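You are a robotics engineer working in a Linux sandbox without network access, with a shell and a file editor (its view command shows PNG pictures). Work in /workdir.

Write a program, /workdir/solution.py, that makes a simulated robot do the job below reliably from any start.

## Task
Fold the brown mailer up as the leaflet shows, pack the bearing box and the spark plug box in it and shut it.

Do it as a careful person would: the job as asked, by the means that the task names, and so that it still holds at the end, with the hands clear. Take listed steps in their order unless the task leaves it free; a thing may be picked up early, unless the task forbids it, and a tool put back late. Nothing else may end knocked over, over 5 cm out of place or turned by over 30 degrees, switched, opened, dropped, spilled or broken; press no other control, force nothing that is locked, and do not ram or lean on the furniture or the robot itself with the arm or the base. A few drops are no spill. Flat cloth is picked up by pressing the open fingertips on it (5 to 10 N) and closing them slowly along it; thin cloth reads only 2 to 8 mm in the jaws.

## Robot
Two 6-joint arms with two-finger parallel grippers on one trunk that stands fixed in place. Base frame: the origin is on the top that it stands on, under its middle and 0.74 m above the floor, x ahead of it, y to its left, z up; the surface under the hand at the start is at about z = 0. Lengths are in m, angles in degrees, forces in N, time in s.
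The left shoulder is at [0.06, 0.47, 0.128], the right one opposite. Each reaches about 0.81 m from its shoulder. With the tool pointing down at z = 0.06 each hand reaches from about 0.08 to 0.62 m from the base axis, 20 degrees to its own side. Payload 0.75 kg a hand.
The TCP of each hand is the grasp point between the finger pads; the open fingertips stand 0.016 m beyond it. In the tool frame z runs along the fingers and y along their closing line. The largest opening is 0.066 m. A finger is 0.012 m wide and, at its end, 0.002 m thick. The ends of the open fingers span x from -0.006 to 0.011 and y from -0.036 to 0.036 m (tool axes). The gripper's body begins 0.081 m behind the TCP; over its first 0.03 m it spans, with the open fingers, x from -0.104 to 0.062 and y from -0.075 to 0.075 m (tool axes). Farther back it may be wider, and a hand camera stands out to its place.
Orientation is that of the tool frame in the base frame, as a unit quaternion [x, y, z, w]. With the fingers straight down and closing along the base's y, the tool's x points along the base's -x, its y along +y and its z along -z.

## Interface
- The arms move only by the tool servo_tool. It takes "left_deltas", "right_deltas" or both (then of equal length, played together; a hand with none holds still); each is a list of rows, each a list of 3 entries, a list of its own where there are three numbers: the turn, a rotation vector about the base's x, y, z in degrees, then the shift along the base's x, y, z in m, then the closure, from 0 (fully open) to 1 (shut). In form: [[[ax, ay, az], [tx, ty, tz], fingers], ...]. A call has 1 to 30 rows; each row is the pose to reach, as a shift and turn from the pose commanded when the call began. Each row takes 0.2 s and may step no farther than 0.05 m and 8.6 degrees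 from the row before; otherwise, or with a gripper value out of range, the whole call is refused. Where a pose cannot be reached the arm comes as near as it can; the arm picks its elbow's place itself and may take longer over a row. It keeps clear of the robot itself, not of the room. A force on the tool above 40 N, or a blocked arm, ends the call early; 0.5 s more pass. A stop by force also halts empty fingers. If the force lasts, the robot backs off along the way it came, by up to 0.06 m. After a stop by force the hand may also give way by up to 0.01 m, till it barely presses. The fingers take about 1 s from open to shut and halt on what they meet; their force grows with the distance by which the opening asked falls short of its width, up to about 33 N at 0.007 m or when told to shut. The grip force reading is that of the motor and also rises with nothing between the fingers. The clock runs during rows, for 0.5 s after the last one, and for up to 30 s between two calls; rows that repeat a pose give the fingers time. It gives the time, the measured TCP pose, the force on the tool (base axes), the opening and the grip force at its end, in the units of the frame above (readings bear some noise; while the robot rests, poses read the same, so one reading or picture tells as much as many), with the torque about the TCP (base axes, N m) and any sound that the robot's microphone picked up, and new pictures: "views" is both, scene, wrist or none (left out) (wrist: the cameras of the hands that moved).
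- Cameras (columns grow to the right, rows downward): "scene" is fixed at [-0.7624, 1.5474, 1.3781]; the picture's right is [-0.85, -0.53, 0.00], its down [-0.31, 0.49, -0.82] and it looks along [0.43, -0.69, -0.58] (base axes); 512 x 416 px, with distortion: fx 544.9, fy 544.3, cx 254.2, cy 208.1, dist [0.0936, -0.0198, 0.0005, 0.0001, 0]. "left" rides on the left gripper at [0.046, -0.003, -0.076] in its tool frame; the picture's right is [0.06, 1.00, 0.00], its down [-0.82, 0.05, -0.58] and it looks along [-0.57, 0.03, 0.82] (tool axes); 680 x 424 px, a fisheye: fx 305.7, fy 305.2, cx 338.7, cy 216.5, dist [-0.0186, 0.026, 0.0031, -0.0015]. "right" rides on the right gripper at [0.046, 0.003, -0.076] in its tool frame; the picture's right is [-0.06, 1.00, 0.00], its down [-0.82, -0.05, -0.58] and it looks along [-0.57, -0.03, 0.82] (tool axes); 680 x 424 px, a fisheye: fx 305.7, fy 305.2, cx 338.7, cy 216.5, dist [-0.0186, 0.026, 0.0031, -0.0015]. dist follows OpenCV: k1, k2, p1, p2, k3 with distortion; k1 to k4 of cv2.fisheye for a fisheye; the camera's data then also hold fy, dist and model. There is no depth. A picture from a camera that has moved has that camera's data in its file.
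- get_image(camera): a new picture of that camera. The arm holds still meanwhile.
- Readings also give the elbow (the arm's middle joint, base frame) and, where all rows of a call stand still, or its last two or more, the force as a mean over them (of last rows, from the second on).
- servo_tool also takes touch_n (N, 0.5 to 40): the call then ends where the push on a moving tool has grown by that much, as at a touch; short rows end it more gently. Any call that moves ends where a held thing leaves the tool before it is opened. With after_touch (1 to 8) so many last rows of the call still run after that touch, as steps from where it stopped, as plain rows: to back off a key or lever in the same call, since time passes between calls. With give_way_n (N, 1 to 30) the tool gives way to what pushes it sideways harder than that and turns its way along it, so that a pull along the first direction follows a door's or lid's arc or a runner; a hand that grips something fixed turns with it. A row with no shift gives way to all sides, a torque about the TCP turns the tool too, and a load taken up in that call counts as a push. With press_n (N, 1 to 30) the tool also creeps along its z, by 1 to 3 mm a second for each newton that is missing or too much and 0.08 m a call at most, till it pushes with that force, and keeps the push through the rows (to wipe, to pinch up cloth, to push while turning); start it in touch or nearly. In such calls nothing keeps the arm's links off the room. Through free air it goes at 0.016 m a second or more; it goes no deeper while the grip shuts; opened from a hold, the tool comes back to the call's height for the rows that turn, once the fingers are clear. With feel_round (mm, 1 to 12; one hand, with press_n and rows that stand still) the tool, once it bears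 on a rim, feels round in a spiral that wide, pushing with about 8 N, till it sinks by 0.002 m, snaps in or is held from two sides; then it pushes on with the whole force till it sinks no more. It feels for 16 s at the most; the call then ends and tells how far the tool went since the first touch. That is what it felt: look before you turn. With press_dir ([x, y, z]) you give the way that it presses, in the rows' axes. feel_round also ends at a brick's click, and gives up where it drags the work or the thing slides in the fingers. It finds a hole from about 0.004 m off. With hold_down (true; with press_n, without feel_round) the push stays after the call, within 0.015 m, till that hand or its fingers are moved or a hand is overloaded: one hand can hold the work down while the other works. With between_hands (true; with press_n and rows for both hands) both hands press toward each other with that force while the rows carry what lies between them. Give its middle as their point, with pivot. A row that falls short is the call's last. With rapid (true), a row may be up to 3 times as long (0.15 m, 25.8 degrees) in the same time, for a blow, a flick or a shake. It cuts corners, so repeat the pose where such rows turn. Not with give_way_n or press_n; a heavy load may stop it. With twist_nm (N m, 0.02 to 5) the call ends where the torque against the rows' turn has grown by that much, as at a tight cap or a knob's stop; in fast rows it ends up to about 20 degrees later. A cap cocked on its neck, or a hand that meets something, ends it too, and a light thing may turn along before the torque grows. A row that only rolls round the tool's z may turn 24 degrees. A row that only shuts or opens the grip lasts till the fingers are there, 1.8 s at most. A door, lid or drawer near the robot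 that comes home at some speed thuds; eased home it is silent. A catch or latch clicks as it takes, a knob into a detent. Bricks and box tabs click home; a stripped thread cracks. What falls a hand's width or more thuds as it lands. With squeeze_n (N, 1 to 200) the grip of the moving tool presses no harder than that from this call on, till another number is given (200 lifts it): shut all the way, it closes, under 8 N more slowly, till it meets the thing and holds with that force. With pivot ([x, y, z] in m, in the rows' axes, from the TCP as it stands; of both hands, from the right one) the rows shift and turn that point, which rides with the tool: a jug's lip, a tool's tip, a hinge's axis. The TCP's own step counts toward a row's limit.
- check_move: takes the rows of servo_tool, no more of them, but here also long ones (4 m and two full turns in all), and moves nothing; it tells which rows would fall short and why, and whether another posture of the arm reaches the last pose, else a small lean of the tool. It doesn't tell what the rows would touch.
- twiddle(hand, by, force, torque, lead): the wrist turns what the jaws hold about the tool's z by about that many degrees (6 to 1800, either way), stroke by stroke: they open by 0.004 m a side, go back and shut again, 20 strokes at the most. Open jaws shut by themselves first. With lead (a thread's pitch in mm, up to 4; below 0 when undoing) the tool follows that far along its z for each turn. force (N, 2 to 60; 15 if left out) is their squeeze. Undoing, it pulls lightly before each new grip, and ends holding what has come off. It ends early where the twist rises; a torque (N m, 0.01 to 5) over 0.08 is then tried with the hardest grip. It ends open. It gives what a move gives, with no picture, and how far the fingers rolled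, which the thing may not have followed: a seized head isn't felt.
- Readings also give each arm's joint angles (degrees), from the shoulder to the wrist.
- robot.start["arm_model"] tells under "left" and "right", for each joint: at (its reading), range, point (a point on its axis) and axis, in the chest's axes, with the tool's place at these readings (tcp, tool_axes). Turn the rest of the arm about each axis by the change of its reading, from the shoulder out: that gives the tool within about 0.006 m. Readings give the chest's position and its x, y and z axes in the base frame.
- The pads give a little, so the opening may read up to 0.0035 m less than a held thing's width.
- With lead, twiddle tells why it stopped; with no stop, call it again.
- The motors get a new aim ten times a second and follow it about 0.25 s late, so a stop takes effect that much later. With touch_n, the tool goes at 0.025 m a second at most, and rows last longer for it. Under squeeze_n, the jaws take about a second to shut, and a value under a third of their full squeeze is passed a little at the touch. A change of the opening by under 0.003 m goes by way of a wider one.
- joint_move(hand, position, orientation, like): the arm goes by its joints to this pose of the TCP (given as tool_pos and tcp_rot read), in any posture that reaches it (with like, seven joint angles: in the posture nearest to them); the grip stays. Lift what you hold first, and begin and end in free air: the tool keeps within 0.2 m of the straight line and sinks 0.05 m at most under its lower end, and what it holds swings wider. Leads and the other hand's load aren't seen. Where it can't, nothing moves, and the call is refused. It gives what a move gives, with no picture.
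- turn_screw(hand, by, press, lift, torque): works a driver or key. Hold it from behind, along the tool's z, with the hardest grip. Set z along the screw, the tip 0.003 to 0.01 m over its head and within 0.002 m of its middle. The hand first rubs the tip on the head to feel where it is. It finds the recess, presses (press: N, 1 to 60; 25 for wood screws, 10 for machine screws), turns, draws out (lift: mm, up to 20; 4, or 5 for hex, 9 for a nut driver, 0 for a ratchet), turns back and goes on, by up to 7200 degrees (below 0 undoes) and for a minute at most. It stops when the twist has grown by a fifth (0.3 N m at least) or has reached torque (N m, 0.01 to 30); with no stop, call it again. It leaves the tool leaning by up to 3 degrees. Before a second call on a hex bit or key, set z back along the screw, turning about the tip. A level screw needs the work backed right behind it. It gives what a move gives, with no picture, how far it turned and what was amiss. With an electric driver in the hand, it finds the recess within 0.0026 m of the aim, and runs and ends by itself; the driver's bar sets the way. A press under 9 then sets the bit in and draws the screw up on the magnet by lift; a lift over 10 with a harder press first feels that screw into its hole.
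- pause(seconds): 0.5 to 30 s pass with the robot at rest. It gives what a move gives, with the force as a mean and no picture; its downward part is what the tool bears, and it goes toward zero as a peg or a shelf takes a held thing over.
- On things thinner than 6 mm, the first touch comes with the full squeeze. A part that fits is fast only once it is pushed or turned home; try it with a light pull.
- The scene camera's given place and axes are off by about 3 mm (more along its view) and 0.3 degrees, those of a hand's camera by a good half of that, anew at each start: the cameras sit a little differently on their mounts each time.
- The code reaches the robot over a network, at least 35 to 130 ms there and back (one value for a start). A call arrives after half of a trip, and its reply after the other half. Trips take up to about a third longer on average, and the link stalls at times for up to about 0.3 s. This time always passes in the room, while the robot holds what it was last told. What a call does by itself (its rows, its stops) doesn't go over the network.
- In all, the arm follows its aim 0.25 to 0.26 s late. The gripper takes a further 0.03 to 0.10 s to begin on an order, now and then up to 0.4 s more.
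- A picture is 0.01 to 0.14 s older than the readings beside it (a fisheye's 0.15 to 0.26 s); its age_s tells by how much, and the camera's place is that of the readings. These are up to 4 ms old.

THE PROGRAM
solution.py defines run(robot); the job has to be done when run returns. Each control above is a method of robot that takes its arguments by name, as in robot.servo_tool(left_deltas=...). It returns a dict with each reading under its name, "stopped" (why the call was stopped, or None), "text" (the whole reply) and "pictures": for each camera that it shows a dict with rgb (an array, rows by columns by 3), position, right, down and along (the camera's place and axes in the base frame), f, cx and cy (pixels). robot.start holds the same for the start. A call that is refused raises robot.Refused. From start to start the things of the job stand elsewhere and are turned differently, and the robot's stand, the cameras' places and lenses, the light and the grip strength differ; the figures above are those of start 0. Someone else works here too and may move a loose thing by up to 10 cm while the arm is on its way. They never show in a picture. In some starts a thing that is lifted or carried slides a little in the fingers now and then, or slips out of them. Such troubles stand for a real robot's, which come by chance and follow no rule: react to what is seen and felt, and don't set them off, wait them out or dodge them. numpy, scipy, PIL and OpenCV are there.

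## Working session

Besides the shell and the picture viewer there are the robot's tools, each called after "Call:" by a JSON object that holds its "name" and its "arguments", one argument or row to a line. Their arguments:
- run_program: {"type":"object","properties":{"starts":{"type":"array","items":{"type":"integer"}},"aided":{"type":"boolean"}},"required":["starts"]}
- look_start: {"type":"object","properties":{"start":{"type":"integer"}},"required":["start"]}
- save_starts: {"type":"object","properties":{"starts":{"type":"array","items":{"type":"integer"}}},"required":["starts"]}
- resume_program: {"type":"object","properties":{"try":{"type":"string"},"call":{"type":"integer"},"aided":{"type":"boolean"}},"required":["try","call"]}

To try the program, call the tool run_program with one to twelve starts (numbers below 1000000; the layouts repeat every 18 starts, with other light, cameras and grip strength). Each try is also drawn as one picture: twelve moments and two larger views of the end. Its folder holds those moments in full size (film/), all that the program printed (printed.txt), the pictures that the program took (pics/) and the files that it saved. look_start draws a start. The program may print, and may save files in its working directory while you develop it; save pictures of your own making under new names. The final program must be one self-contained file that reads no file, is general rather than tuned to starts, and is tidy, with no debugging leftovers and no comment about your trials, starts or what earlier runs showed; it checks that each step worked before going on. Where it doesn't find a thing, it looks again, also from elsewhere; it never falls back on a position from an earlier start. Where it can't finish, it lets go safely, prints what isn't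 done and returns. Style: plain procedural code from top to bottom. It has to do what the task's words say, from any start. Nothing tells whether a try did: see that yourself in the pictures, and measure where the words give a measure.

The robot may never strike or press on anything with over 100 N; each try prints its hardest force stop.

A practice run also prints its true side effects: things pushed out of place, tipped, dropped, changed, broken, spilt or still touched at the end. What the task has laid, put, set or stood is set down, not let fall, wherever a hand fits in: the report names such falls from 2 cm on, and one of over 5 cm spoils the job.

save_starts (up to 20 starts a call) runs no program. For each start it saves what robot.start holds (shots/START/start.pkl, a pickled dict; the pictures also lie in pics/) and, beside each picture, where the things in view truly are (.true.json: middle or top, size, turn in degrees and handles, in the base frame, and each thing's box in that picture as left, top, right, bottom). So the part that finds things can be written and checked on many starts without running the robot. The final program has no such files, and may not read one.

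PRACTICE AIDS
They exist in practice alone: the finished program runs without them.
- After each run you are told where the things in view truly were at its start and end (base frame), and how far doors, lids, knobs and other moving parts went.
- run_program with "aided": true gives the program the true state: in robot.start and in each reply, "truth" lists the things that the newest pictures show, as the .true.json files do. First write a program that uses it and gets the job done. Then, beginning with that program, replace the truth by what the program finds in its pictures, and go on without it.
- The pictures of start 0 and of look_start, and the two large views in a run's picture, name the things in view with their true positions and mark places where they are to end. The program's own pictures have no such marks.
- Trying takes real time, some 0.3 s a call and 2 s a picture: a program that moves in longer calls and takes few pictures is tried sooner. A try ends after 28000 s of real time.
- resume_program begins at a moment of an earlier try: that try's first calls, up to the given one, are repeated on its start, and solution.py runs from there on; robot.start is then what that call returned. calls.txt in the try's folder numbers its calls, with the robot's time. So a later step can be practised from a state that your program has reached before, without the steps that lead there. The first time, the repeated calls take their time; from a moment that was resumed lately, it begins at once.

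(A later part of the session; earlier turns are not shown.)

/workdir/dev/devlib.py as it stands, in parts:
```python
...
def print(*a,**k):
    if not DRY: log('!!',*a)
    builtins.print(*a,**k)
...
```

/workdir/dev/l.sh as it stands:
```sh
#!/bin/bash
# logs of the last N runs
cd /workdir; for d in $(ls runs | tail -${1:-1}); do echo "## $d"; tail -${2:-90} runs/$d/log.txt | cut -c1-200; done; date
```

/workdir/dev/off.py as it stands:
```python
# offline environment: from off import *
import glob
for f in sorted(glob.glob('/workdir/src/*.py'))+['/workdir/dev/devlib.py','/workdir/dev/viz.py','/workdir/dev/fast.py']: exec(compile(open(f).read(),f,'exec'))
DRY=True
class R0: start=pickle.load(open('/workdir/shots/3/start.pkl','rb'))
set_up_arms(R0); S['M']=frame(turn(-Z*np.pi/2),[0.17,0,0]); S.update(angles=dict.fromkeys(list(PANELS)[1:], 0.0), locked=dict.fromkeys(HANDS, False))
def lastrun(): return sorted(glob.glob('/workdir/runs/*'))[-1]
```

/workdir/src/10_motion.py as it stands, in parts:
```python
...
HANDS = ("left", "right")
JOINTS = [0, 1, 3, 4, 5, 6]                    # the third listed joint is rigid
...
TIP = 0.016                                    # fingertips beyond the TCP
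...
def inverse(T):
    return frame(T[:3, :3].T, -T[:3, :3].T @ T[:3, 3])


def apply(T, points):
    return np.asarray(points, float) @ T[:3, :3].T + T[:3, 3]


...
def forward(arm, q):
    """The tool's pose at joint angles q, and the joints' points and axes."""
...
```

```bash
cd /workdir; dev/l.sh 2
```

```text
## 065_start3
left [ 0.   0.1  0.5  0.5 -1.4  3.2] [0.4 0.7 0.8 0.8] [(280, 0.26), (240, 0.21), (241, 0.2), (229, 0.24)]
right [-0.5 -1.   0.9  2.6 -0.7  0.4] [0.3 1.9 1.5 1.3] [(285, 0.27), (280, 0.27), (268, 0.26), (214, 0.27)]
    <genexpr> bearing box [0.237, -0.275, 0.009] -1.0 0
    <genexpr> spark plug box [0.206, 0.303, 0.011] 139.0 0
> move the bearing box aside put_aside ck 16
    look_at_box bearing box [0.237, -0.275, 0.009] -1.0 0
    look_at_box bearing box [0.211, -0.348, 0.009] -89.0 0
> move the spark plug box aside put_aside ck 30
    look_at_box spark plug box [0.206, 0.303, 0.011] 139.0 0
    look_at_box spark plug box [0.212, 0.347, 0.011] 179.0 0
> fold the back wall start_back_wall ck 45
slide_blank n=55 t=104 r=99 (127,50,-103) 
slide_blank n=64 t=125 r=116 (124,53,-103) 
!! fold the back wall: the blank lies where the hands cannot move it
carry_out n=72 t=135 r=125 (124,53,-103) 
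> fold the back wall start_back_wall ck 72
!! fold the back wall: the blank lies where the hands cannot move it
carry_out n=80 t=144 r=132 (124,53,-103) 
> fold the back wall start_back_wall ck 80
!! fold the back wall: the blank lies where the hands cannot move it
carry_out n=88 t=153 r=140 (124,53,-103) 
> fold the back wall start_back_wall ck 88
!! fold the back wall: the blank lies where the hands cannot move it
carry_out n=96 t=163 r=148 (124,53,-103) 
!! Not done, with all that follows it: fold the back wall
END 100 real 152 cpu 3
## 065_start8
left [-0.9 -1.3  0.8  3.7 -1.4  2.4] [ 1.6  1.8 45.2  1.8] [(100, 0.28), (116, 0.23), (39, 0.72), (87, 0.27)]
right [-0.2 -1.   1.3  4.2 -2.8 -0.1] [1.7 4.3 1.6 1.7] [(189, 0.41), (149, 0.32), (131, 0.35), (141, 0.32)]
    <genexpr> bearing box [0.186, 0.308, 0.009] 11.0 0
    <genexpr> spark plug box [0.136, -0.276, 0.011] 136.0 0
> move the bearing box aside put_aside ck 16
    look_at_box bearing box [0.186, 0.308, 0.009] 11.0 0
    look_at_box bearing box [0.208, 0.349, 0.009] 90.0 0
> move the spark plug box aside put_aside ck 29
    look_at_box spark plug box [0.136, -0.276, 0.011] 136.0 0
    look_at_box spark plug box [0.206, -0.349, 0.011] 0.0 0
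> turn the blank round place ck 44
slide_blank n=57 t=126 r=120 (181,37,172) 
slide_blank n=69 t=158 r=150 (131,31,-130) 
slide_blank n=78 t=182 r=170 (131,7,-101) 
slide_blank n=87 t=204 r=187 (130,-0,-92) 
> fold the back wall start_back_wall ck 87
slide_blank n=96 t=225 r=203 (112,48,-90) 
lift_edge n=111 t=269 r=238 (111,45,-91) lid=8
start_back_wall n=128 t=315 r=275 (111,45,-91) bw=32 lid=13
> fold the front wall raise_front_wall ck 128
    131  stopped in row 5 (left hand): the force on the tool passed its limit at 52 N (the readings are from after the 
!! fold the front wall: stopped in row 5 (left hand): the force on the tool passed its limit at 52 N (the readings are from after the stop); the commanded pose is now the measured one
!! drawing back: the left hand cannot reach [0.11  0.248 0.129]
carry_out n=140 t=341 r=292 (112,35,-91) 
> fold the front wall raise_front_wall ck 140
slide_blank n=150 t=367 r=310 (209,48,-91) 
lift_edge n=168 t=421 r=348 (213,47,-93) fw=13 bw=28
raise_front_wall n=184 t=467 r=381 (212,47,-93) fw=81 lfe=-14 rfe=-14
> fold the back wall raise_back_wall ck 184
raise_back_wall n=205 t=534 r=429 (212,47,-93) bw=87 lbe=-10 rbe=-10
> fold the right back ear fold_ear ck 205
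slide_blank n=216 t=563 r=448 (252,0,-91) 
fold_ear n=235 t=631 r=495 (253,-1,-91) bw=73 rbe=91
> fold the right front ear fold_ear ck 235
fold_ear n=256 t=697 r=540 (254,-2,-91) fw=77 rfe=89
> fold the left back ear fold_ear ck 256
fold_ear n=276 t=767 r=585 (254,-2,-91) lbe=84
> fold the left front ear fold_ear ck 276
fold_ear n=297 t=834 r=633 (253,-3,-91) lfe=88
> fold the front wall erect_wall ck 297
erect_wall n=315 t=880 r=663 (254,-5,-91) fw=87
> fold the back wall erect_wall ck 315
erect_wall n=339 t=965 r=744 (254,-6,-91) bw=87
> lock the right side fold_side ck 339
lift_edge n=355 t=1009 r=788 (254,-6,-91) 
lift_edge n=364 t=1034 r=813 (254,-6,-91) 
lift_edge n=373 t=1060 r=837 (254,-5,-91) rwt=3 riw=14
    397  stopped in row 5 (right hand): the held thing left the tool; the commanded pose is now the measured one
fold_side n=426 t=1197 r=966 (208,-11,-86) fw=81 bw=82 lid=10 rbe=87 row=52 rwt=33 riw=71
> lock the right side fold_side ck 426
slide_blank n=437 t=1225 r=988 (217,-15,-76) 
slide_blank n=448 t=1254 r=1012 (205,-5,-70) 
    453  stopped in row 19 (left hand): the force on the tool passed its limit at 40 N (the readings are from after the
!! lock the right side: stopped in row 19 (left hand): the force on the tool passed its limit at 40 N (the readings are from after the stop); the commanded pose is now the measured one
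carry_out n=462 t=1290 r=1035 (206,11,-83) row=46
> lock the right side fold_side ck 462
    464  stopped in row 5 (left hand): the force on the tool passed its limit at 52 N (the readings are from after the 
!! lock the right side: stopped in row 5 (left hand): the force on the tool passed its limit at 52 N (the readings are from after the stop); the commanded pose is now the measured one
carry_out n=472 t=1311 r=1050 (203,8,-85) bw=85
> lock the right side fold_side ck 472
    474  stopped in row 7 (left hand): the force on the tool passed its limit at 44 N (the readings are from after the 
!! lock the right side: stopped in row 7 (left hand): the force on the tool passed its limit at 44 N (the readings are from after the stop); the commanded pose is now the measured one
carry_out n=482 t=1333 r=1065 (204,2,-87) 
!! Not done, with all that follows it: lock the right side
END 486 real 1070 cpu 12
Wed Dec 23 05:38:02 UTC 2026
```

```bash
cd /workdir; cat > dev/k.py <<'EOF'
# k.py run first last : calls with tips and forces
from off import *
run=sorted(glob.glob(f'/workdir/runs/{sys.argv[1]}*'))[-1]; A,arms=pickle.load(open(run+'/all.pkl','rb'))
np.set_printoptions(precision=0)
for n,k,names,goals,M,r in A:
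    if int(sys.argv[2])<=n<=int(sys.argv[3]) and k!='get_image':
        who=[x for x in names if x.split(':')[0] not in('play','move','travel','wait','g')][:2]; o=[]
        for h in (sys.argv[4:] or HANDS):
            q=np.radians(r[h+'_joint angles'])[JOINTS]; T=forward(arms[h],q+arms[h]['offset'])[0]
            o.append(f"{h[0]} {1000*apply(inverse(M)@T,[0.00275,0,TIP])} F{M[:3,:3].T@r[h+'_contact_force']} op{r[h+'_opening']*1000:.0f}/{r[h+'_finger_force']:.0f}"+(f' q{np.degrees(q)}' if os.environ.get('Q') else ''))
        print(n,f"t{r['time']:.0f}",*who,*o,(r['stopped'] or '')[:50],r.get('heard') or '')
EOF
cd dev; Q=1 python3 k.py 065_start8 126 133 left; python3 k.py 065_start8 340 424 | sed 's/\. / /g; s/\.\]/]/g' | cut -c1-170
```

```text
126 t315 take_pictures:376 look:391 l [-137.   29.  179.] F[ 3. -0. -1.] op66/0 q[ 74. -11. 109.  -2.  82. -32.]  
129 t320 slide_blank:613 place:629 l [-175.   -1.   61.] F[ 2. -1.  1.] op0/23 q[  77.  -18.  140.    1.   48. -119.]  
130 t322 go:611 slide_blank:614 l [-176.   -0.   11.] F[-5.  1. -2.] op0/23 q[  77.  -10.  146.    1.   35. -120.]  
131 t324 go:611 slide_blank:615 l [-177.   -2.    6.] F[1. 0. 0.] op0/0 q[  77.  -10.  146.    2.   34. -121.] stopped in row 5 (left hand): the force on the too 
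132 t326 withdraw:559 carry_out:1073 l [-176.   -2.    8.] F[ 2. -1. -3.] op25/0 q[  77.  -10.  146.    2.   34. -121.]  
133 t327 withdraw:559 carry_out:1073 l [-176.   -1.    8.] F[2. 1. 8.] op25/0 q[  77.  -10.  146.    1.   34. -120.]  
340 t970 hold_down:518 fold_side:854 l [-101  -46  146] F[-10  -5  -3] op0/24 r [169 -74 187] F[-1  2 -0] op66/0  
341 t973 hold_down:518 fold_side:854 l [-44 -19  99] F[-3 -1  0] op0/24 r [169 -74 187] F[-0 -1 -0] op66/0  
342 t976 hold_down:519 fold_side:854 l [-13  -7  16] F[ 1 -1  2] op0/24 r [169 -74 187] F[-1 -0 -0] op66/0  
343 t977 settle:293 hold_down:520 l [-15  -7  13] F[-4 -3 -0] op0/24 r [169 -74 187] F[-0 -0 -1] op66/0  
344 t978 settle:293 hold_down:520 l [-12  -6  16] F[4 2 3] op0/24 r [169 -74 187] F[-1 -0 -2] op66/0  
345 t981 hold_down:521 fold_side:854 l [-10  -5   8] F[ 2  1 24] op0/24 r [169 -73 188] F[-1  0 -0] op66/0  
346 t986 lift_edge:648 raise_side:792 l [-10  -5   9] F[ 3  2 22] op0/24 r [219  -1  76] F[ 1 -0 -2] op30/0  
347 t988 lift_edge:649 raise_side:792 l [-10  -5   9] F[ 2  2 24] op0/24 r [220  -1  13] F[ 0 -1 -1] op30/0  
348 t989 settle:293 lift_edge:650 l [-10  -5   9] F[ 3  3 22] op0/24 r [219   0  13] F[-0  1  0] op30/0  
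349 t993 lift_edge:651 raise_side:792 l [-11  -4   9] F[ 1  2 26] op0/24 r [208   2   7] F[10  3  2] op32/6  
350 t997 lift_edge:652 raise_side:792 l [-11  -4   9] F[ 2  2 25] op0/24 r [192  -2  41] F[ 0  0 -9] op30/0  
351 t1001 lift_edge:652 raise_side:792 l [-11  -4   9] F[ 3  2 24] op0/24 r [183  -2  52] F[-3  3  2] op30/0  
352 t1004 lift_edge:654 raise_side:792 l [-11  -4   9] F[ 2  2 24] op0/24 r [219  -2  32] F[-1  0 -3] op30/0  
353 t1006 lift_edge:656 raise_side:792 l [-11  -4   9] F[ 2  3 25] op0/24 r [220  -0  82] F[-2  4 -2] op30/0  
354 t1009 take_pictures:376 look:391 l [-11  -4   9] F[ 2  2 24] op0/24 r [210 -78 170] F[-1  1 -2] op66/0  
356 t1012 lift_edge:648 raise_side:792 l [-11  -5   9] F[ 3  3 25] op0/24 r [220  -0  75] F[ 1 -1  1] op30/0  
357 t1014 lift_edge:649 raise_side:792 l [-11  -5   9] F[ 2  2 24] op0/24 r [220   1  13] F[ 1  0 -2] op30/0  
358 t1018 lift_edge:651 raise_side:792 l [-11  -5   9] F[ 1  1 26] op0/24 r [207   3   8] F[10  1 -0] op32/6  
359 t1022 lift_edge:652 raise_side:792 l [-12  -5   9] F[ 3  1 24] op0/24 r [191  -1  44] F[-2  3 -6] op30/0  
360 t1026 lift_edge:652 raise_side:792 l [-12  -5   9] F[ 1  2 25] op0/24 r [184  -3  51] F[-2  2  1] op30/0  
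361 t1030 lift_edge:654 raise_side:792 l [-12  -5   9] F[ 1  2 25] op0/24 r [219  -2  32] F[ 1 -1 -4] op30/0  
362 t1031 lift_edge:656 raise_side:792 l [-12  -5   9] F[ 2  2 25] op0/24 r [218   0  82] F[-3  4 -1] op30/0  
363 t1034 take_pictures:376 look:391 l [-12  -5   9] F[ 1  2 25] op0/24 r [210 -78 169] F[-4  2  3] op66/0  
365 t1037 lift_edge:648 raise_side:792 l [-12  -5   9] F[ 2  2 26] op0/24 r [217  -2  78] F[ 3 -6 -1] op30/0  
366 t1040 lift_edge:649 raise_side:792 l [-12  -5   9] F[ 2  1 25] op0/24 r [219  -1  12] F[ 1 -2 -1] op30/0  
367 t1043 lift_edge:651 raise_side:792 l [-12  -5   9] F[-3  0 25] op0/24 r [207   0   8] F[10 -1  0] op31/5  
368 t1047 lift_edge:652 raise_side:792 l [-11  -5   9] F[-1  0 25] op0/24 r [197   0  41] F[ 9  0 -6] op31/3  
369 t1051 lift_edge:652 raise_side:792 l [-11  -5   9] F[-1  0 26] op0/24 r [189   1  50] F[13 -2  3] op30/3  
370 t1055 lift_edge:654 raise_side:792 l [-12  -5   9] F[-2  1 26] op0/24 r [218  -2  31] F[-2  1 -3] op30/0  
371 t1056 lift_edge:656 raise_side:792 l [-12  -5   9] F[-2  0 26] op0/24 r [219  -1  83] F[-0 -2 -3] op30/0  
372 t1060 take_pictures:376 look:391 l [-12  -5   9] F[-0 -0 26] op0/24 r [210 -81 170] F[-4  3  2] op66/0  
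374 t1063 reach_under:665 raise_side:797 l [-11  -5   9] F[-2  0 26] op0/24 r [230  -1  80] F[-2  3 -2] op30/0  
375 t1065 reach_under:666 raise_side:797 l [-11  -5   9] F[-2  0 25] op0/24 r [233  -1  20] F[  3 -10   0] op30/0  
376 t1068 reach_under:668 raise_side:797 l [-11  -5   9] F[-2  1 25] op0/24 r [193   1  13] F[-2  2 -1] op30/0  
377 t1072 raise_side:798 fold_side:856 l [-11  -5   9] F[-1  0 26] op0/25 r [148  -0  89] F[  1   0 -10] op30/1  
378 t1076 raise_side:798 fold_side:856 l [-13  -3   9] F[ 4  3 32] op0/24 r [ 76  -0 108] F[ 3 -0  0] op30/0  
379 t1080 raise_side:799 fold_side:856 l [-13  -3   9] F[ 2  2 28] op0/25 r [ 76  -0 108] F[ 2 -1  1] op30/0  
380 t1084 raise_side:800 fold_side:856 l [-13  -3   9] F[ 1  3 27] op0/24 r [169   1  74] F[-3  1 -1] op30/0  
381 t1087 raise_side:801 fold_side:856 l [-13  -3   9] F[ 0  4 28] op0/25 r [218   7 169] F[-1  4  0] op30/0  
382 t1091 roll_side:815 fold_side:858 l [-12  -3   9] F[ 0  3 27] op0/25 r [223 -16 134] F[ 8 -6 -4] op40/0  
383 t1095 roll_side:815 fold_side:858 l [-13  -3   9] F[ 2  2 26] op0/24 r [221 -15 119] F[ 4 -2 -2] op40/0  
384 t1100 roll_side:816 fold_side:858 l [-13  -3   9] F[-0  2 26] op0/24 r [122 -15  83] F[0 0 1] op40/0  
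385 t1102 roll_side:818 fold_side:858 l [-13  -3   9] F[-2  2 27] op0/24 r [100 -15  79] F[-2  2  4] op39/0  
386 t1104 roll_side:818 fold_side:858 l [-13  -3   9] F[-1  2 27] op0/24 r [ 96 -15  74] F[-5  5  8] op40/0  
387 t1106 roll_side:818 fold_side:858 l [-13  -3   9] F[-1  1 28] op0/24 r [ 96 -16  62] F[0 1 4] op40/1  
388 t1108 roll_side:818 fold_side:858 l [-13  -3   9] F[-2  2 26] op0/24 r [ 96 -16  51] F[-3  3  7] op40/2  
389 t1109 roll_side:818 fold_side:858 l [-13  -3   9] F[-1  2 27] op0/24 r [ 96 -17  44] F[-9  2 10] op41/4  
390 t1113 roll_side:819 fold_side:858 l [-13  -3   9] F[ 0  2 25] op0/24 r [ 98 -17  43] F[-7 -0  8] op41/3  
391 t1116 roll_side:820 fold_side:858 l [-13  -3   9] F[-2  2 26] op0/24 r [ 84 -15  25] F[-7  3  3] op40/1  
392 t1118 let_go:526 fold_side:860 l [-9 -6 12] F[ 4  2 -1] op0/24 r [ 85 -16  24] F[-6  1  2] op40/1  
393 t1120 let_go:527 fold_side:860 l [-31 -14  63] F[-1  0 -5] op0/24 r [ 85 -16  24] F[-6  1  2] op40/0  
394 t1124 step_away:548 fold_side:861 l [-137  -40   77] F[-0  0 -3] op0/24 r [ 86 -16  24] F[-3  1  1] op40/0  
395 t1126 pinch_side:828 fold_side:862 l [-136  -40   78] F[-0  0 -3] op0/24 r [ 78 -16  11] F[ 3 -2  1] op34/0  
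396 t1128 pinch_side:830 fold_side:862 l [-136  -40   78] F[-0  1 -1] op0/24 r [ 81 -16  11] F[-3  1  3] op26/0  
397 t1130 pinch_side:830 fold_side:862 l [-137  -40   78] F[-2 -1 -1] op0/24 r [ 85 -16  10] F[ 3 -1  0] op23/3 stopped in row 5 (right hand): the held thing left 
398 t1131 pinch_side:830 fold_side:862 l [-137  -40   78] F[ 0 -1 -0] op0/24 r [ 86 -15  11] F[ 6 -1 -0] op20/1  
399 t1133 pinch_side:830 fold_side:862 l [-136  -39   79] F[-2 -1 -0] op0/24 r [ 88 -16  10] F[-7  3 -0] op15/2  
400 t1135 pinch_side:830 fold_side:862 l [-136  -39   79] F[-1 -1 -0] op0/24 r [ 90 -15  11] F[-5  2 -3] op10/6  
401 t1137 pinch_side:831 fold_side:862 l [-136  -39   79] F[2 2 1] op0/25 r [ 90 -17  14] F[ 5 -1 -6] op22/1  
402 t1139 press_tabs_home:838 fold_side:863 l [-136  -39   78] F[1 2 2] op0/24 r [ 90 -14  24] F[ 2 -1 -5] op22/1  
403 t1140 press_tabs_home:839 fold_side:863 l [-136  -39   78] F[1 1 1] op0/24 r [ 90 -14  24] F[-7  3  0] op8/12  
404 t1144 press_tabs_home:840 fold_side:863 l [-136  -40   78] F[1 1 1] op0/25 r [ 97 -18  13] F[ 7 -4  7] op9/12  
405 t1146 press_tabs_home:841 fold_side:863 l [-136  -40   78] F[-0  0  1] op0/24 r [ 88 -14  22] F[-10   3  -0] op8/12  
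406 t1148 press_tabs_home:842 fold_side:863 l [-137  -40   78] F[0 2 1] op0/24 r [ 88 -14  22] F[-7  3 -2] op22/1  
407 t1149 press_tabs_home:838 fold_side:863 l [-137  -40   78] F[-1  1  0] op0/24 r [ 88 -14  27] F[-4  2 -3] op22/1  
408 t1152 press_tabs_home:839 fold_side:863 l [-137  -40   78] F[1 1 0] op0/24 r [ 89 -14  27] F[-10   4   0] op8/12  
409 t1155 press_tabs_home:840 fold_side:863 l [-137  -40   78] F[ 0  1 -0] op0/24 r [ 96 -18  15] F[ 4 -1  7] op9/13  
410 t1157 press_tabs_home:841 fold_side:863 l [-137  -40   78] F[1 1 1] op0/24 r [ 90 -15  21] F[-11   2  -0] op8/12  
411 t1159 press_tabs_home:842 fold_side:863 l [-137  -40   78] F[-1  1  1] op0/24 r [ 90 -15  22] F[-2  1 -4] op22/1  
412 t1160 press_tabs_home:838 fold_side:863 l [-136  -40   78] F[-0 -0 -0] op0/24 r [ 90 -16  26] F[-2  2 -5] op22/1  
413 t1162 press_tabs_home:839 fold_side:863 l [-136  -40   78] F[-0 -0  0] op0/24 r [ 90 -16  26] F[-2  1 -0] op8/16  
414 t1165 press_tabs_home:840 fold_side:863 l [-136  -40   78] F[0 1 1] op0/24 r [ 95 -18  17] F[ 9 -4  9] op8/17  
415 t1167 press_tabs_home:841 fold_side:863 l [-136  -40   78] F[ 0  0 -0] op0/24 r [ 89 -15  23] F[-9  3 -1] op8/17  
416 t1170 press_tabs_home:842 fold_side:863 l [-136  -40   78] F[-0  1 -0] op0/24 r [ 89 -15  23] F[-7  3 -3] op22/0  
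417 t1171 press_tabs_home:838 fold_side:863 l [-136  -40   78] F[ 0  1 -0] op0/24 r [ 89 -16  27] F[-2 -0 -5] op22/1  
418 t1173 press_tabs_home:839 fold_side:863 l [-136  -40   78] F[-0  1  0] op0/24 r [ 90 -16  27] F[-3  1 -0] op8/21  
419 t1176 press_tabs_home:840 fold_side:863 l [-136  -40   78] F[-0 -0  0] op0/24 r [ 93 -17  23] F[ 4 -2 16] op8/21  
420 t1179 press_tabs_home:841 fold_side:863 l [-136  -40   78] F[-1 -1 -1] op0/24 r [ 89 -15  25] F[-4  1  0] op8/21  
421 t1186 press_tabs_home:842 fold_side:863 l [-136  -40   78] F[-0 -0 -0] op0/24 r [ 90 -15  25] F[-0 -1 -1] op22/1  
422 t1188 press_tabs_home:845 fold_side:863 l [-136  -40   78] F[ 0 -0 -0] op0/24 r [ 87 -15 117] F[-3  1 -2] op22/1  
423 t1192 take_pictures:376 look:391 l [-154  -60  135] F[ 0 -1 -8] op66/0 r [142 -52 168] F[-13   3   1] op66/0  
424 t1197 take_pictures:376 look:391 l [-177  -80  188] F[ 0  2 -3] op66/0 r [172 -73 188] F[-2 -0 -3] op66/0  
```

View /workdir/runs/065_start8/film.png

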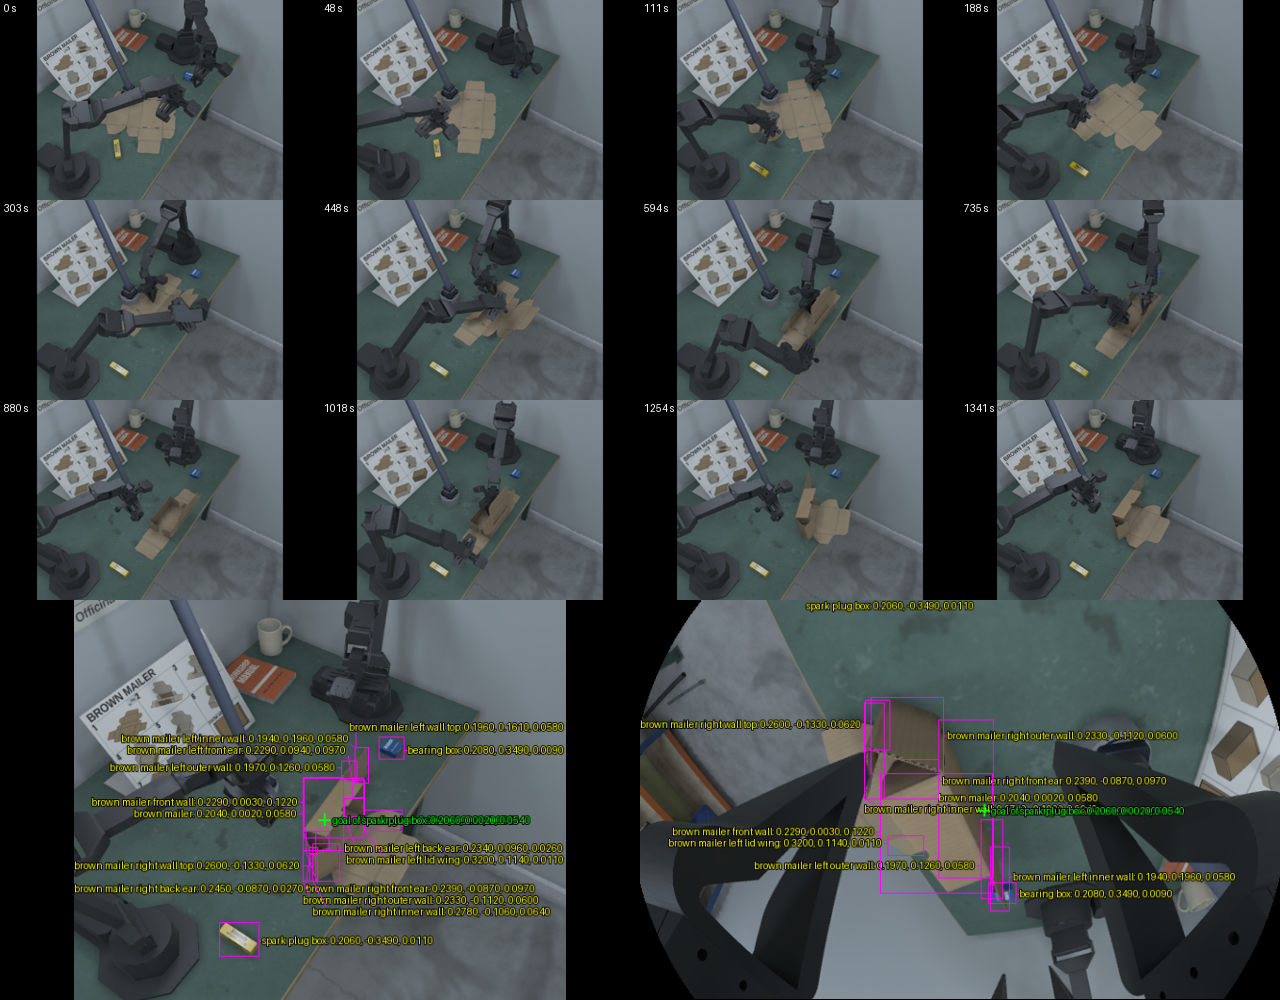

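```bash
cd /workdir; ls; ls dev src; wc -l src/*.py dev/*.py; cat src/10_motion.py
```

```text
__pycache__
dev
old
pics
runs
shots
solution.py
src
start0
view
dev:
__pycache__
aided.py
avg.png
b.sh
c.py
cal3.pkl
cam.py
close_exp.py
devlib.py
dry.py
exp.py
fast.py
flat.py
k.py
kin.py
l.sh
main.py
mont.py
off.py
p.sh
shut_exp.py
side_exp.py
t1.py
t10.py
t11.py
t12.py
t13.py
t14.py
t15.py
t16.py
t17.py
t18.py
t19.py
t2.py
t3.py
t4.py
t5.py
t6.py
t7.py
t8.py
t9.py
viz.py

src:
10_motion.py
20_mailer.py
35_look.py
40_hands.py
50_job.py
   301 src/10_motion.py
    50 src/20_mailer.py
    72 src/35_look.py
   140 src/40_hands.py
   554 src/50_job.py
    29 dev/aided.py
     8 dev/c.py
    44 dev/cam.py
    28 dev/close_exp.py
    43 dev/devlib.py
    48 dev/dry.py
    28 dev/exp.py
    54 dev/fast.py
    43 dev/flat.py
    11 dev/k.py
    16 dev/kin.py
    16 dev/main.py
    15 dev/mont.py
     7 dev/off.py
    65 dev/shut_exp.py
    49 dev/side_exp.py
    22 dev/t1.py
     8 dev/t10.py
    25 dev/t11.py
    19 dev/t12.py
    12 dev/t13.py
    19 dev/t14.py
    13 dev/t15.py
    11 dev/t16.py
    15 dev/t17.py
    13 dev/t18.py
     8 dev/t19.py
    29 dev/t2.py
    16 dev/t3.py
    13 dev/t4.py
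    15 dev/t5.py
     5 dev/t6.py
    16 dev/t7.py
    21 dev/t8.py
     8 dev/t9.py
    78 dev/viz.py
  1987 total
import re

import numpy as np
import cv2
from scipy.ndimage import map_coordinates
from scipy.spatial.transform import Rotation

HANDS = ("left", "right")
JOINTS = [0, 1, 3, 4, 5, 6]                    # the third listed joint is rigid
FRICTION = np.radians([0.1, 0.7, 0.52, 0.2, 0.26, 0.2])      # half width of each joint's dead band
SOFTNESS = np.radians([0.37, 0.33, 0.23, 0.65, 0.65, 0.65])    # how far each joint gives for 1 N m
SAG = 0.35                                     # the share of its weight that an arm leaves to its joints' springs
OPEN_WIDTH = 0.066
TIP = 0.016                                    # fingertips beyond the TCP
X, Y, Z = np.eye(3)

S = {}                                         # what is known of the robot and the mailer


class Failed(Exception):
    """A step of the job could not be done."""


# ---------------------------------------------------------------- geometry

def unit(v):
    v = np.asarray(v, float)
    return v / np.linalg.norm(v)


def turn(vector):
    return cv2.Rodrigues(np.asarray(vector, float))[0]


def turn_vector(R):
    return Rotation.from_matrix(R).as_rotvec()


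def frame(R=np.eye(3), p=(0, 0, 0)):
    T = np.eye(4)
    T[:3, :3], T[:3, 3] = R, p
    return T


def inverse(T):
    return frame(T[:3, :3].T, -T[:3, :3].T @ T[:3, 3])


def apply(T, points):
    return np.asarray(points, float) @ T[:3, :3].T + T[:3, 3]


def hinge(axis, point, angle):
    R = turn(np.asarray(axis) * angle)
    return frame(R, point - R @ point)


def nudge(six):
    return frame(turn(six[:3]), six[3:])


def blend(A, B, t):
    """The pose part of the way from A to B, with the fingertips on a straight line."""
    R = turn(turn_vector(B[:3, :3] @ A[:3, :3].T) * t) @ A[:3, :3]
    tip = (1 - t) * apply(A, Z * TIP) + t * apply(B, Z * TIP)
    return frame(R, tip - R @ Z * TIP)


# ---------------------------------------------------------------- the arms

def forward(arm, q):
    """The tool's pose at joint angles q, and the joints' points and axes."""
    T, points, axes = np.eye(4), [], []
    for axis, point, angle in zip(arm["axes"], arm["points"], q - arm["at"]):
        points.append(apply(T, point))
        axes.append(T[:3, :3] @ axis)
        T = T @ hinge(axis, point, angle)
    return T @ arm["tool"], np.array(points), np.array(axes)


def jacobian(T, points, axes):
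    return np.vstack([np.cross(axes, T[:3, 3] - points).T, axes.T])


def weight_torques(T, points, axes):
    torques = np.zeros(6)
    for mass, place, count in ((0.8, 0.33 * points[1] + 0.67 * points[2], 2),
                               (0.75, 0.45 * points[2] + 0.55 * points[4], 3), (0.8, apply(T, -0.11 * Z), 6)):
        torques[:count] += (np.cross(axes, place - points) @ Z)[:count] * -9.81 * mass
    return torques


def solve_joints(arm, goal, q, calm=0.0):
    """Joint angles near q for the pose goal, and by how much (m) they miss it.
    With calm, the tool leans a little off rather than spin the forearm where the wrist is straight."""
    weight, begin = np.array([1, 1, 1, 0.1, 0.1, 0.1]), q
    stay = np.diag([0, 0, 0, calm, 0, 0]) ** 2
    tip = frame(p=Z * TIP)
    for _ in range(40):
        T, points, axes = forward(arm, q)
        T = T @ tip
        error = np.r_[(goal @ tip)[:3, 3] - T[:3, 3], turn_vector(goal[:3, :3] @ T[:3, :3].T)] * weight
        J = jacobian(T, points, axes) * weight[:, None]
        step = np.linalg.solve(J.T @ J + stay + 1e-6 * np.eye(6), J.T @ error + stay @ (begin - q))
        if np.abs(step).max() < 2e-5:
            break
        q = np.clip(q + step * min(1, 0.3 / np.abs(step).max()), *arm["limits"])
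    return q, max(np.linalg.norm(error[:3]), np.linalg.norm(error[3:]) / 4)


def read_pose(reply, hand):
    return frame(Rotation.from_quat(reply[hand + "_tcp_rot"]).as_matrix(), reply[hand + "_tool_pos"])


def camera_pose(picture):
    axes = np.column_stack([picture["right"], picture["down"], picture["along"]])
    return frame(Rotation.from_matrix(axes).as_matrix(), picture["position"])


def note_reading(reply):
    """Keep each arm's joint angles, and in free air the aim that they lag behind, which the force tells."""
    S["clicks"] = S.get("clicks", 0) + str(reply.get("heard")).count("click")
    S["reply"] = reply
    for hand in HANDS:
        arm = S[hand]
        q = np.radians(reply[hand + "_joint angles"])[JOINTS]
        arm["q"] = q = (q + solve_joints(arm, read_pose(reply, hand), q)[0]) / 2
        T, points, axes = forward(arm, q)
        torques = np.cross(axes, points[4] - points) @ reply[hand + "_contact_force"]
        torques[3:] = axes[3:] @ reply[hand + "_wrist_torque"]
        if not arm["touching"] and (np.abs(SOFTNESS * torques)[1:3] < 1.6 * FRICTION[1:3]).all():
            arm["readings"] += 1
            seen = q - SOFTNESS * (torques + SAG * weight_torques(T, points, axes))
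            arm["aim"] = arm["aim"] + (seen - arm["aim"]) / min(arm["readings"], 7)
        arm["opening"] = reply[hand + "_opening"]


def set_up_arms(robot):
    S["robot"] = robot
    chest = np.array(robot.start["chest position"])
    for hand in HANDS:
        model = robot.start["arm_model"][hand]
        tool = Rotation.from_matrix(np.array(model["tool_axes"]).T).as_matrix()
        limits = np.radians(model["range"])[JOINTS]
        limits[1, 0] = np.radians(-30)          # farther back the elbow may meet a wall
        picture = robot.start["pictures"][hand]
        S[hand] = dict(mount=inverse(read_pose(robot.start, hand)) @ camera_pose(picture),
                       at=np.radians(model["at"])[JOINTS], points=np.array(model["point"])[JOINTS] + chest,
                       axes=np.array([unit(model["axis"][j]) for j in JOINTS]),
                       tool=frame(tool, model["tcp"] + chest), limits=(limits[:, 0] + 0.02, limits[:, 1] - 0.02),
                       offset=np.zeros(6), asked=OPEN_WIDTH, touching=False, readings=0,
                       aim=np.radians(model["at"])[JOINTS])
    note_reading(robot.start)
    for hand in HANDS:
        start_afresh(hand)


def where(hand):
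    """The tool's true pose: the read joint angles with their calibrated offsets."""
    arm = S[hand]
    return forward(arm, arm["q"] + arm["offset"])[0]


def start_afresh(hand):
    S[hand].update(goal=where(hand), force=np.zeros(3), wanted=S[hand]["q"], sprung=np.zeros(6))


def closure_for(opening):
    return float(np.clip(1 - opening / OPEN_WIDTH, 0, 1))


def plan_rows(hand, path):
    """Joint aims that bring the fingertips along a path of (pose, force that they exert).
    The aims lead by the joints' dead bands and by as much as the joints give under the force."""
    arm = S[hand]
    q, sprung, lead, aims = arm["wanted"], arm["sprung"], np.zeros(6), []
    for pose, force, _ in path:
        before = q + sprung
        true_q, short = solve_joints(arm, pose, q + arm["offset"], calm=0.015)
        if short > 0.004:
            raise Failed(f"the {hand} hand cannot reach {pose[:3, 3].round(3)}")
        T, points, axes = forward(arm, true_q)
        sag = SOFTNESS * SAG * weight_torques(T, points, axes)
        q, sprung = true_q - arm["offset"], SOFTNESS * (np.cross(axes, apply(pose, Z * TIP) - points) @ force)
        pace = np.clip((q + sprung - before) / 0.0012, -1, 1)
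        lead += np.abs(pace) * (np.sign(pace) * FRICTION - lead)
        aims.append(q + sprung - sag + lead)
    return aims + [aims[-1], aims[-1] - lead], dict(goal=pose, force=force, wanted=q, sprung=sprung)


def take_up_again(moved):
    """A stop makes both arms slack. Start from where they are, and let a hand that held the work press again."""
    holds = {hand: (S[hand]["goal"], S[hand]["force"]) for hand in HANDS if hand not in moved and S[hand]["force"].any()}
    for hand in HANDS:
        S[hand].update(aim=S[hand]["q"], readings=0)
        start_afresh(hand)
    for hand, hold in holds.items():
        move(hand, hold)


def play(paths, carrying=False, rest=0, **options):
    """Play the path of each hand in paths, one row for each of its points.
    Card that slides out from between the fingers stops a call; unless a thing is carried, the path goes on."""
    plans = {hand: plan_rows(hand, path) for hand, path in paths.items()}
    count = max(len(aims) for aims, _ in plans.values()) + rest
    for part in np.array_split(np.arange(count), int(np.ceil(count / 30))):
        rows = {}
        for hand, (aims, _) in plans.items():
            arm, path = S[hand], paths[hand]
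            begin = forward(arm, arm["aim"])[0]
            rows[hand + "_deltas"] = []
            for k in part:
                opening = path[min(k, len(path) - 1)][2]
                if abs(opening - arm["asked"]) > 0.0032 or k >= len(path) - 1:
                    arm["asked"] = opening
                T = forward(arm, aims[min(k, len(aims) - 1)])[0]
                rows[hand + "_deltas"].append([np.degrees(turn_vector(T[:3, :3] @ begin[:3, :3].T)).tolist(),
                                               (T[:3, 3] - begin[:3, 3]).tolist(), closure_for(arm["asked"])])
            arm["aim"] = aims[min(part[-1], len(aims) - 1)]
            arm["touching"] = carrying or path[min(part[-1], len(path) - 1)][1].any()
        reply = S["robot"].servo_tool(**rows, **{"views": "none", **options})
        note_reading(reply)
        trouble = reply["stopped"] or next((f"{key}: {reply[key]}" for key in reply if "out of reach" in key), None)
        if trouble:
            take_up_again(paths)
            if "left the tool" not in trouble or carrying:
                raise Failed(trouble)
            done = part[0] + int(re.search(r"row (\d+)", trouble).group(1))
            remains = {hand: fill(hand, path[min(done, len(path) - 1):], 0.025) for hand, path in paths.items()}
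            return play(remains, rest=rest, **options)
    for hand, (_, end) in plans.items():
        S[hand].update(end)


def fill(hand, stops, step, opening=None):
    """A path through stops, spaced by about step (m) or a matching turn.
    A stop is a pose, with the force that the fingertips exert there and the opening if these are given."""
    last, path = (S[hand]["goal"], S[hand]["force"], S[hand]["asked"] if opening is None else opening), []
    for stop in stops:
        stop = stop if isinstance(stop, tuple) else (stop, np.zeros(3))
        stop = (*stop, last[2])[:3]
        shift = np.linalg.norm(apply(stop[0], Z * TIP) - apply(last[0], Z * TIP))
        angle = np.degrees(np.linalg.norm(turn_vector(stop[0][:3, :3] @ last[0][:3, :3].T)))
        count = int(max(shift / step, angle / min(6.0, 2 + 300 * step), np.linalg.norm(stop[1] - last[1]) / 3) + 0.999) or 1
        path += [(blend(last[0], stop[0], t), last[1] * (1 - t) + stop[1] * t, last[2] * (1 - t) + stop[2] * t)
                 for t in np.arange(1, count + 1) / count]
        last = stop
    return path


def move(hand, *stops, step=0.025, opening=None, **options):
    play({hand: fill(hand, stops, step, opening)}, **options)


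def posture(hand, pose):
    """The true joint angles for a pose with the elbow and the wrist bent the usual way."""
    arm = S[hand]
    bearing = (pose[:3, 3] - arm["points"][0])[:2]
    home = (arm["tool"][:3, 3] - arm["points"][0])[:2]
    swing = (np.arctan2(*bearing[::-1]) - np.arctan2(*home[::-1])) * arm["axes"][0][2] + arm["at"][0]
    found = [solve_joints(arm, pose, np.array([swing, 0.3, 1.9, 0, 0.8, roll])) for roll in (0, -2.1, 2.1)]
    return min(found, key=lambda option: option[1] + 0.002 * (option[0][4] < 0) + 1e-4 * abs(option[0][3]))


def route(hand, pose, opening=None):
    """A path to a pose through free air, on which every joint turns evenly."""
    arm = S[hand]
    begin, (end, short) = arm["wanted"] + arm["offset"], posture(hand, pose)
    if short > 0.002:
        raise Failed(f"the {hand} hand cannot reach {pose[:3, 3].round(3)}")
    ways = np.linspace(begin, end, int(np.abs(end - begin).max() / 0.07) + 2)
    return fill(hand, [forward(arm, q)[0] for q in ways[1:]], 0.04, opening)


def travel(hand, pose, opening=None, **options):
    play({hand: route(hand, pose, opening)}, **options)


def wait(seconds):
    note_reading(S["robot"].pause(seconds=seconds))


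def miss(hand):
    """Where the fingertips are, from where they should be."""
    return apply(where(hand), Z * TIP) - apply(S[hand]["goal"], Z * TIP)


def settle(hand, **options):
    for _ in range(2):
        if np.linalg.norm(miss(hand)) < 0.0015:
            break
        S[hand]["wanted"] = S[hand]["q"]
        move(hand, S[hand]["goal"], **options)


def tool_pose(point, along, camera_side, grasp=(0, 0, TIP)):
    """The tool pointing along, its camera toward camera_side, and its point grasp at point."""
    z = unit(along)
    x = unit(camera_side - z * np.dot(camera_side, z))
    R = np.column_stack([x, np.cross(z, x), z])
    return frame(R, point - R @ grasp)
```

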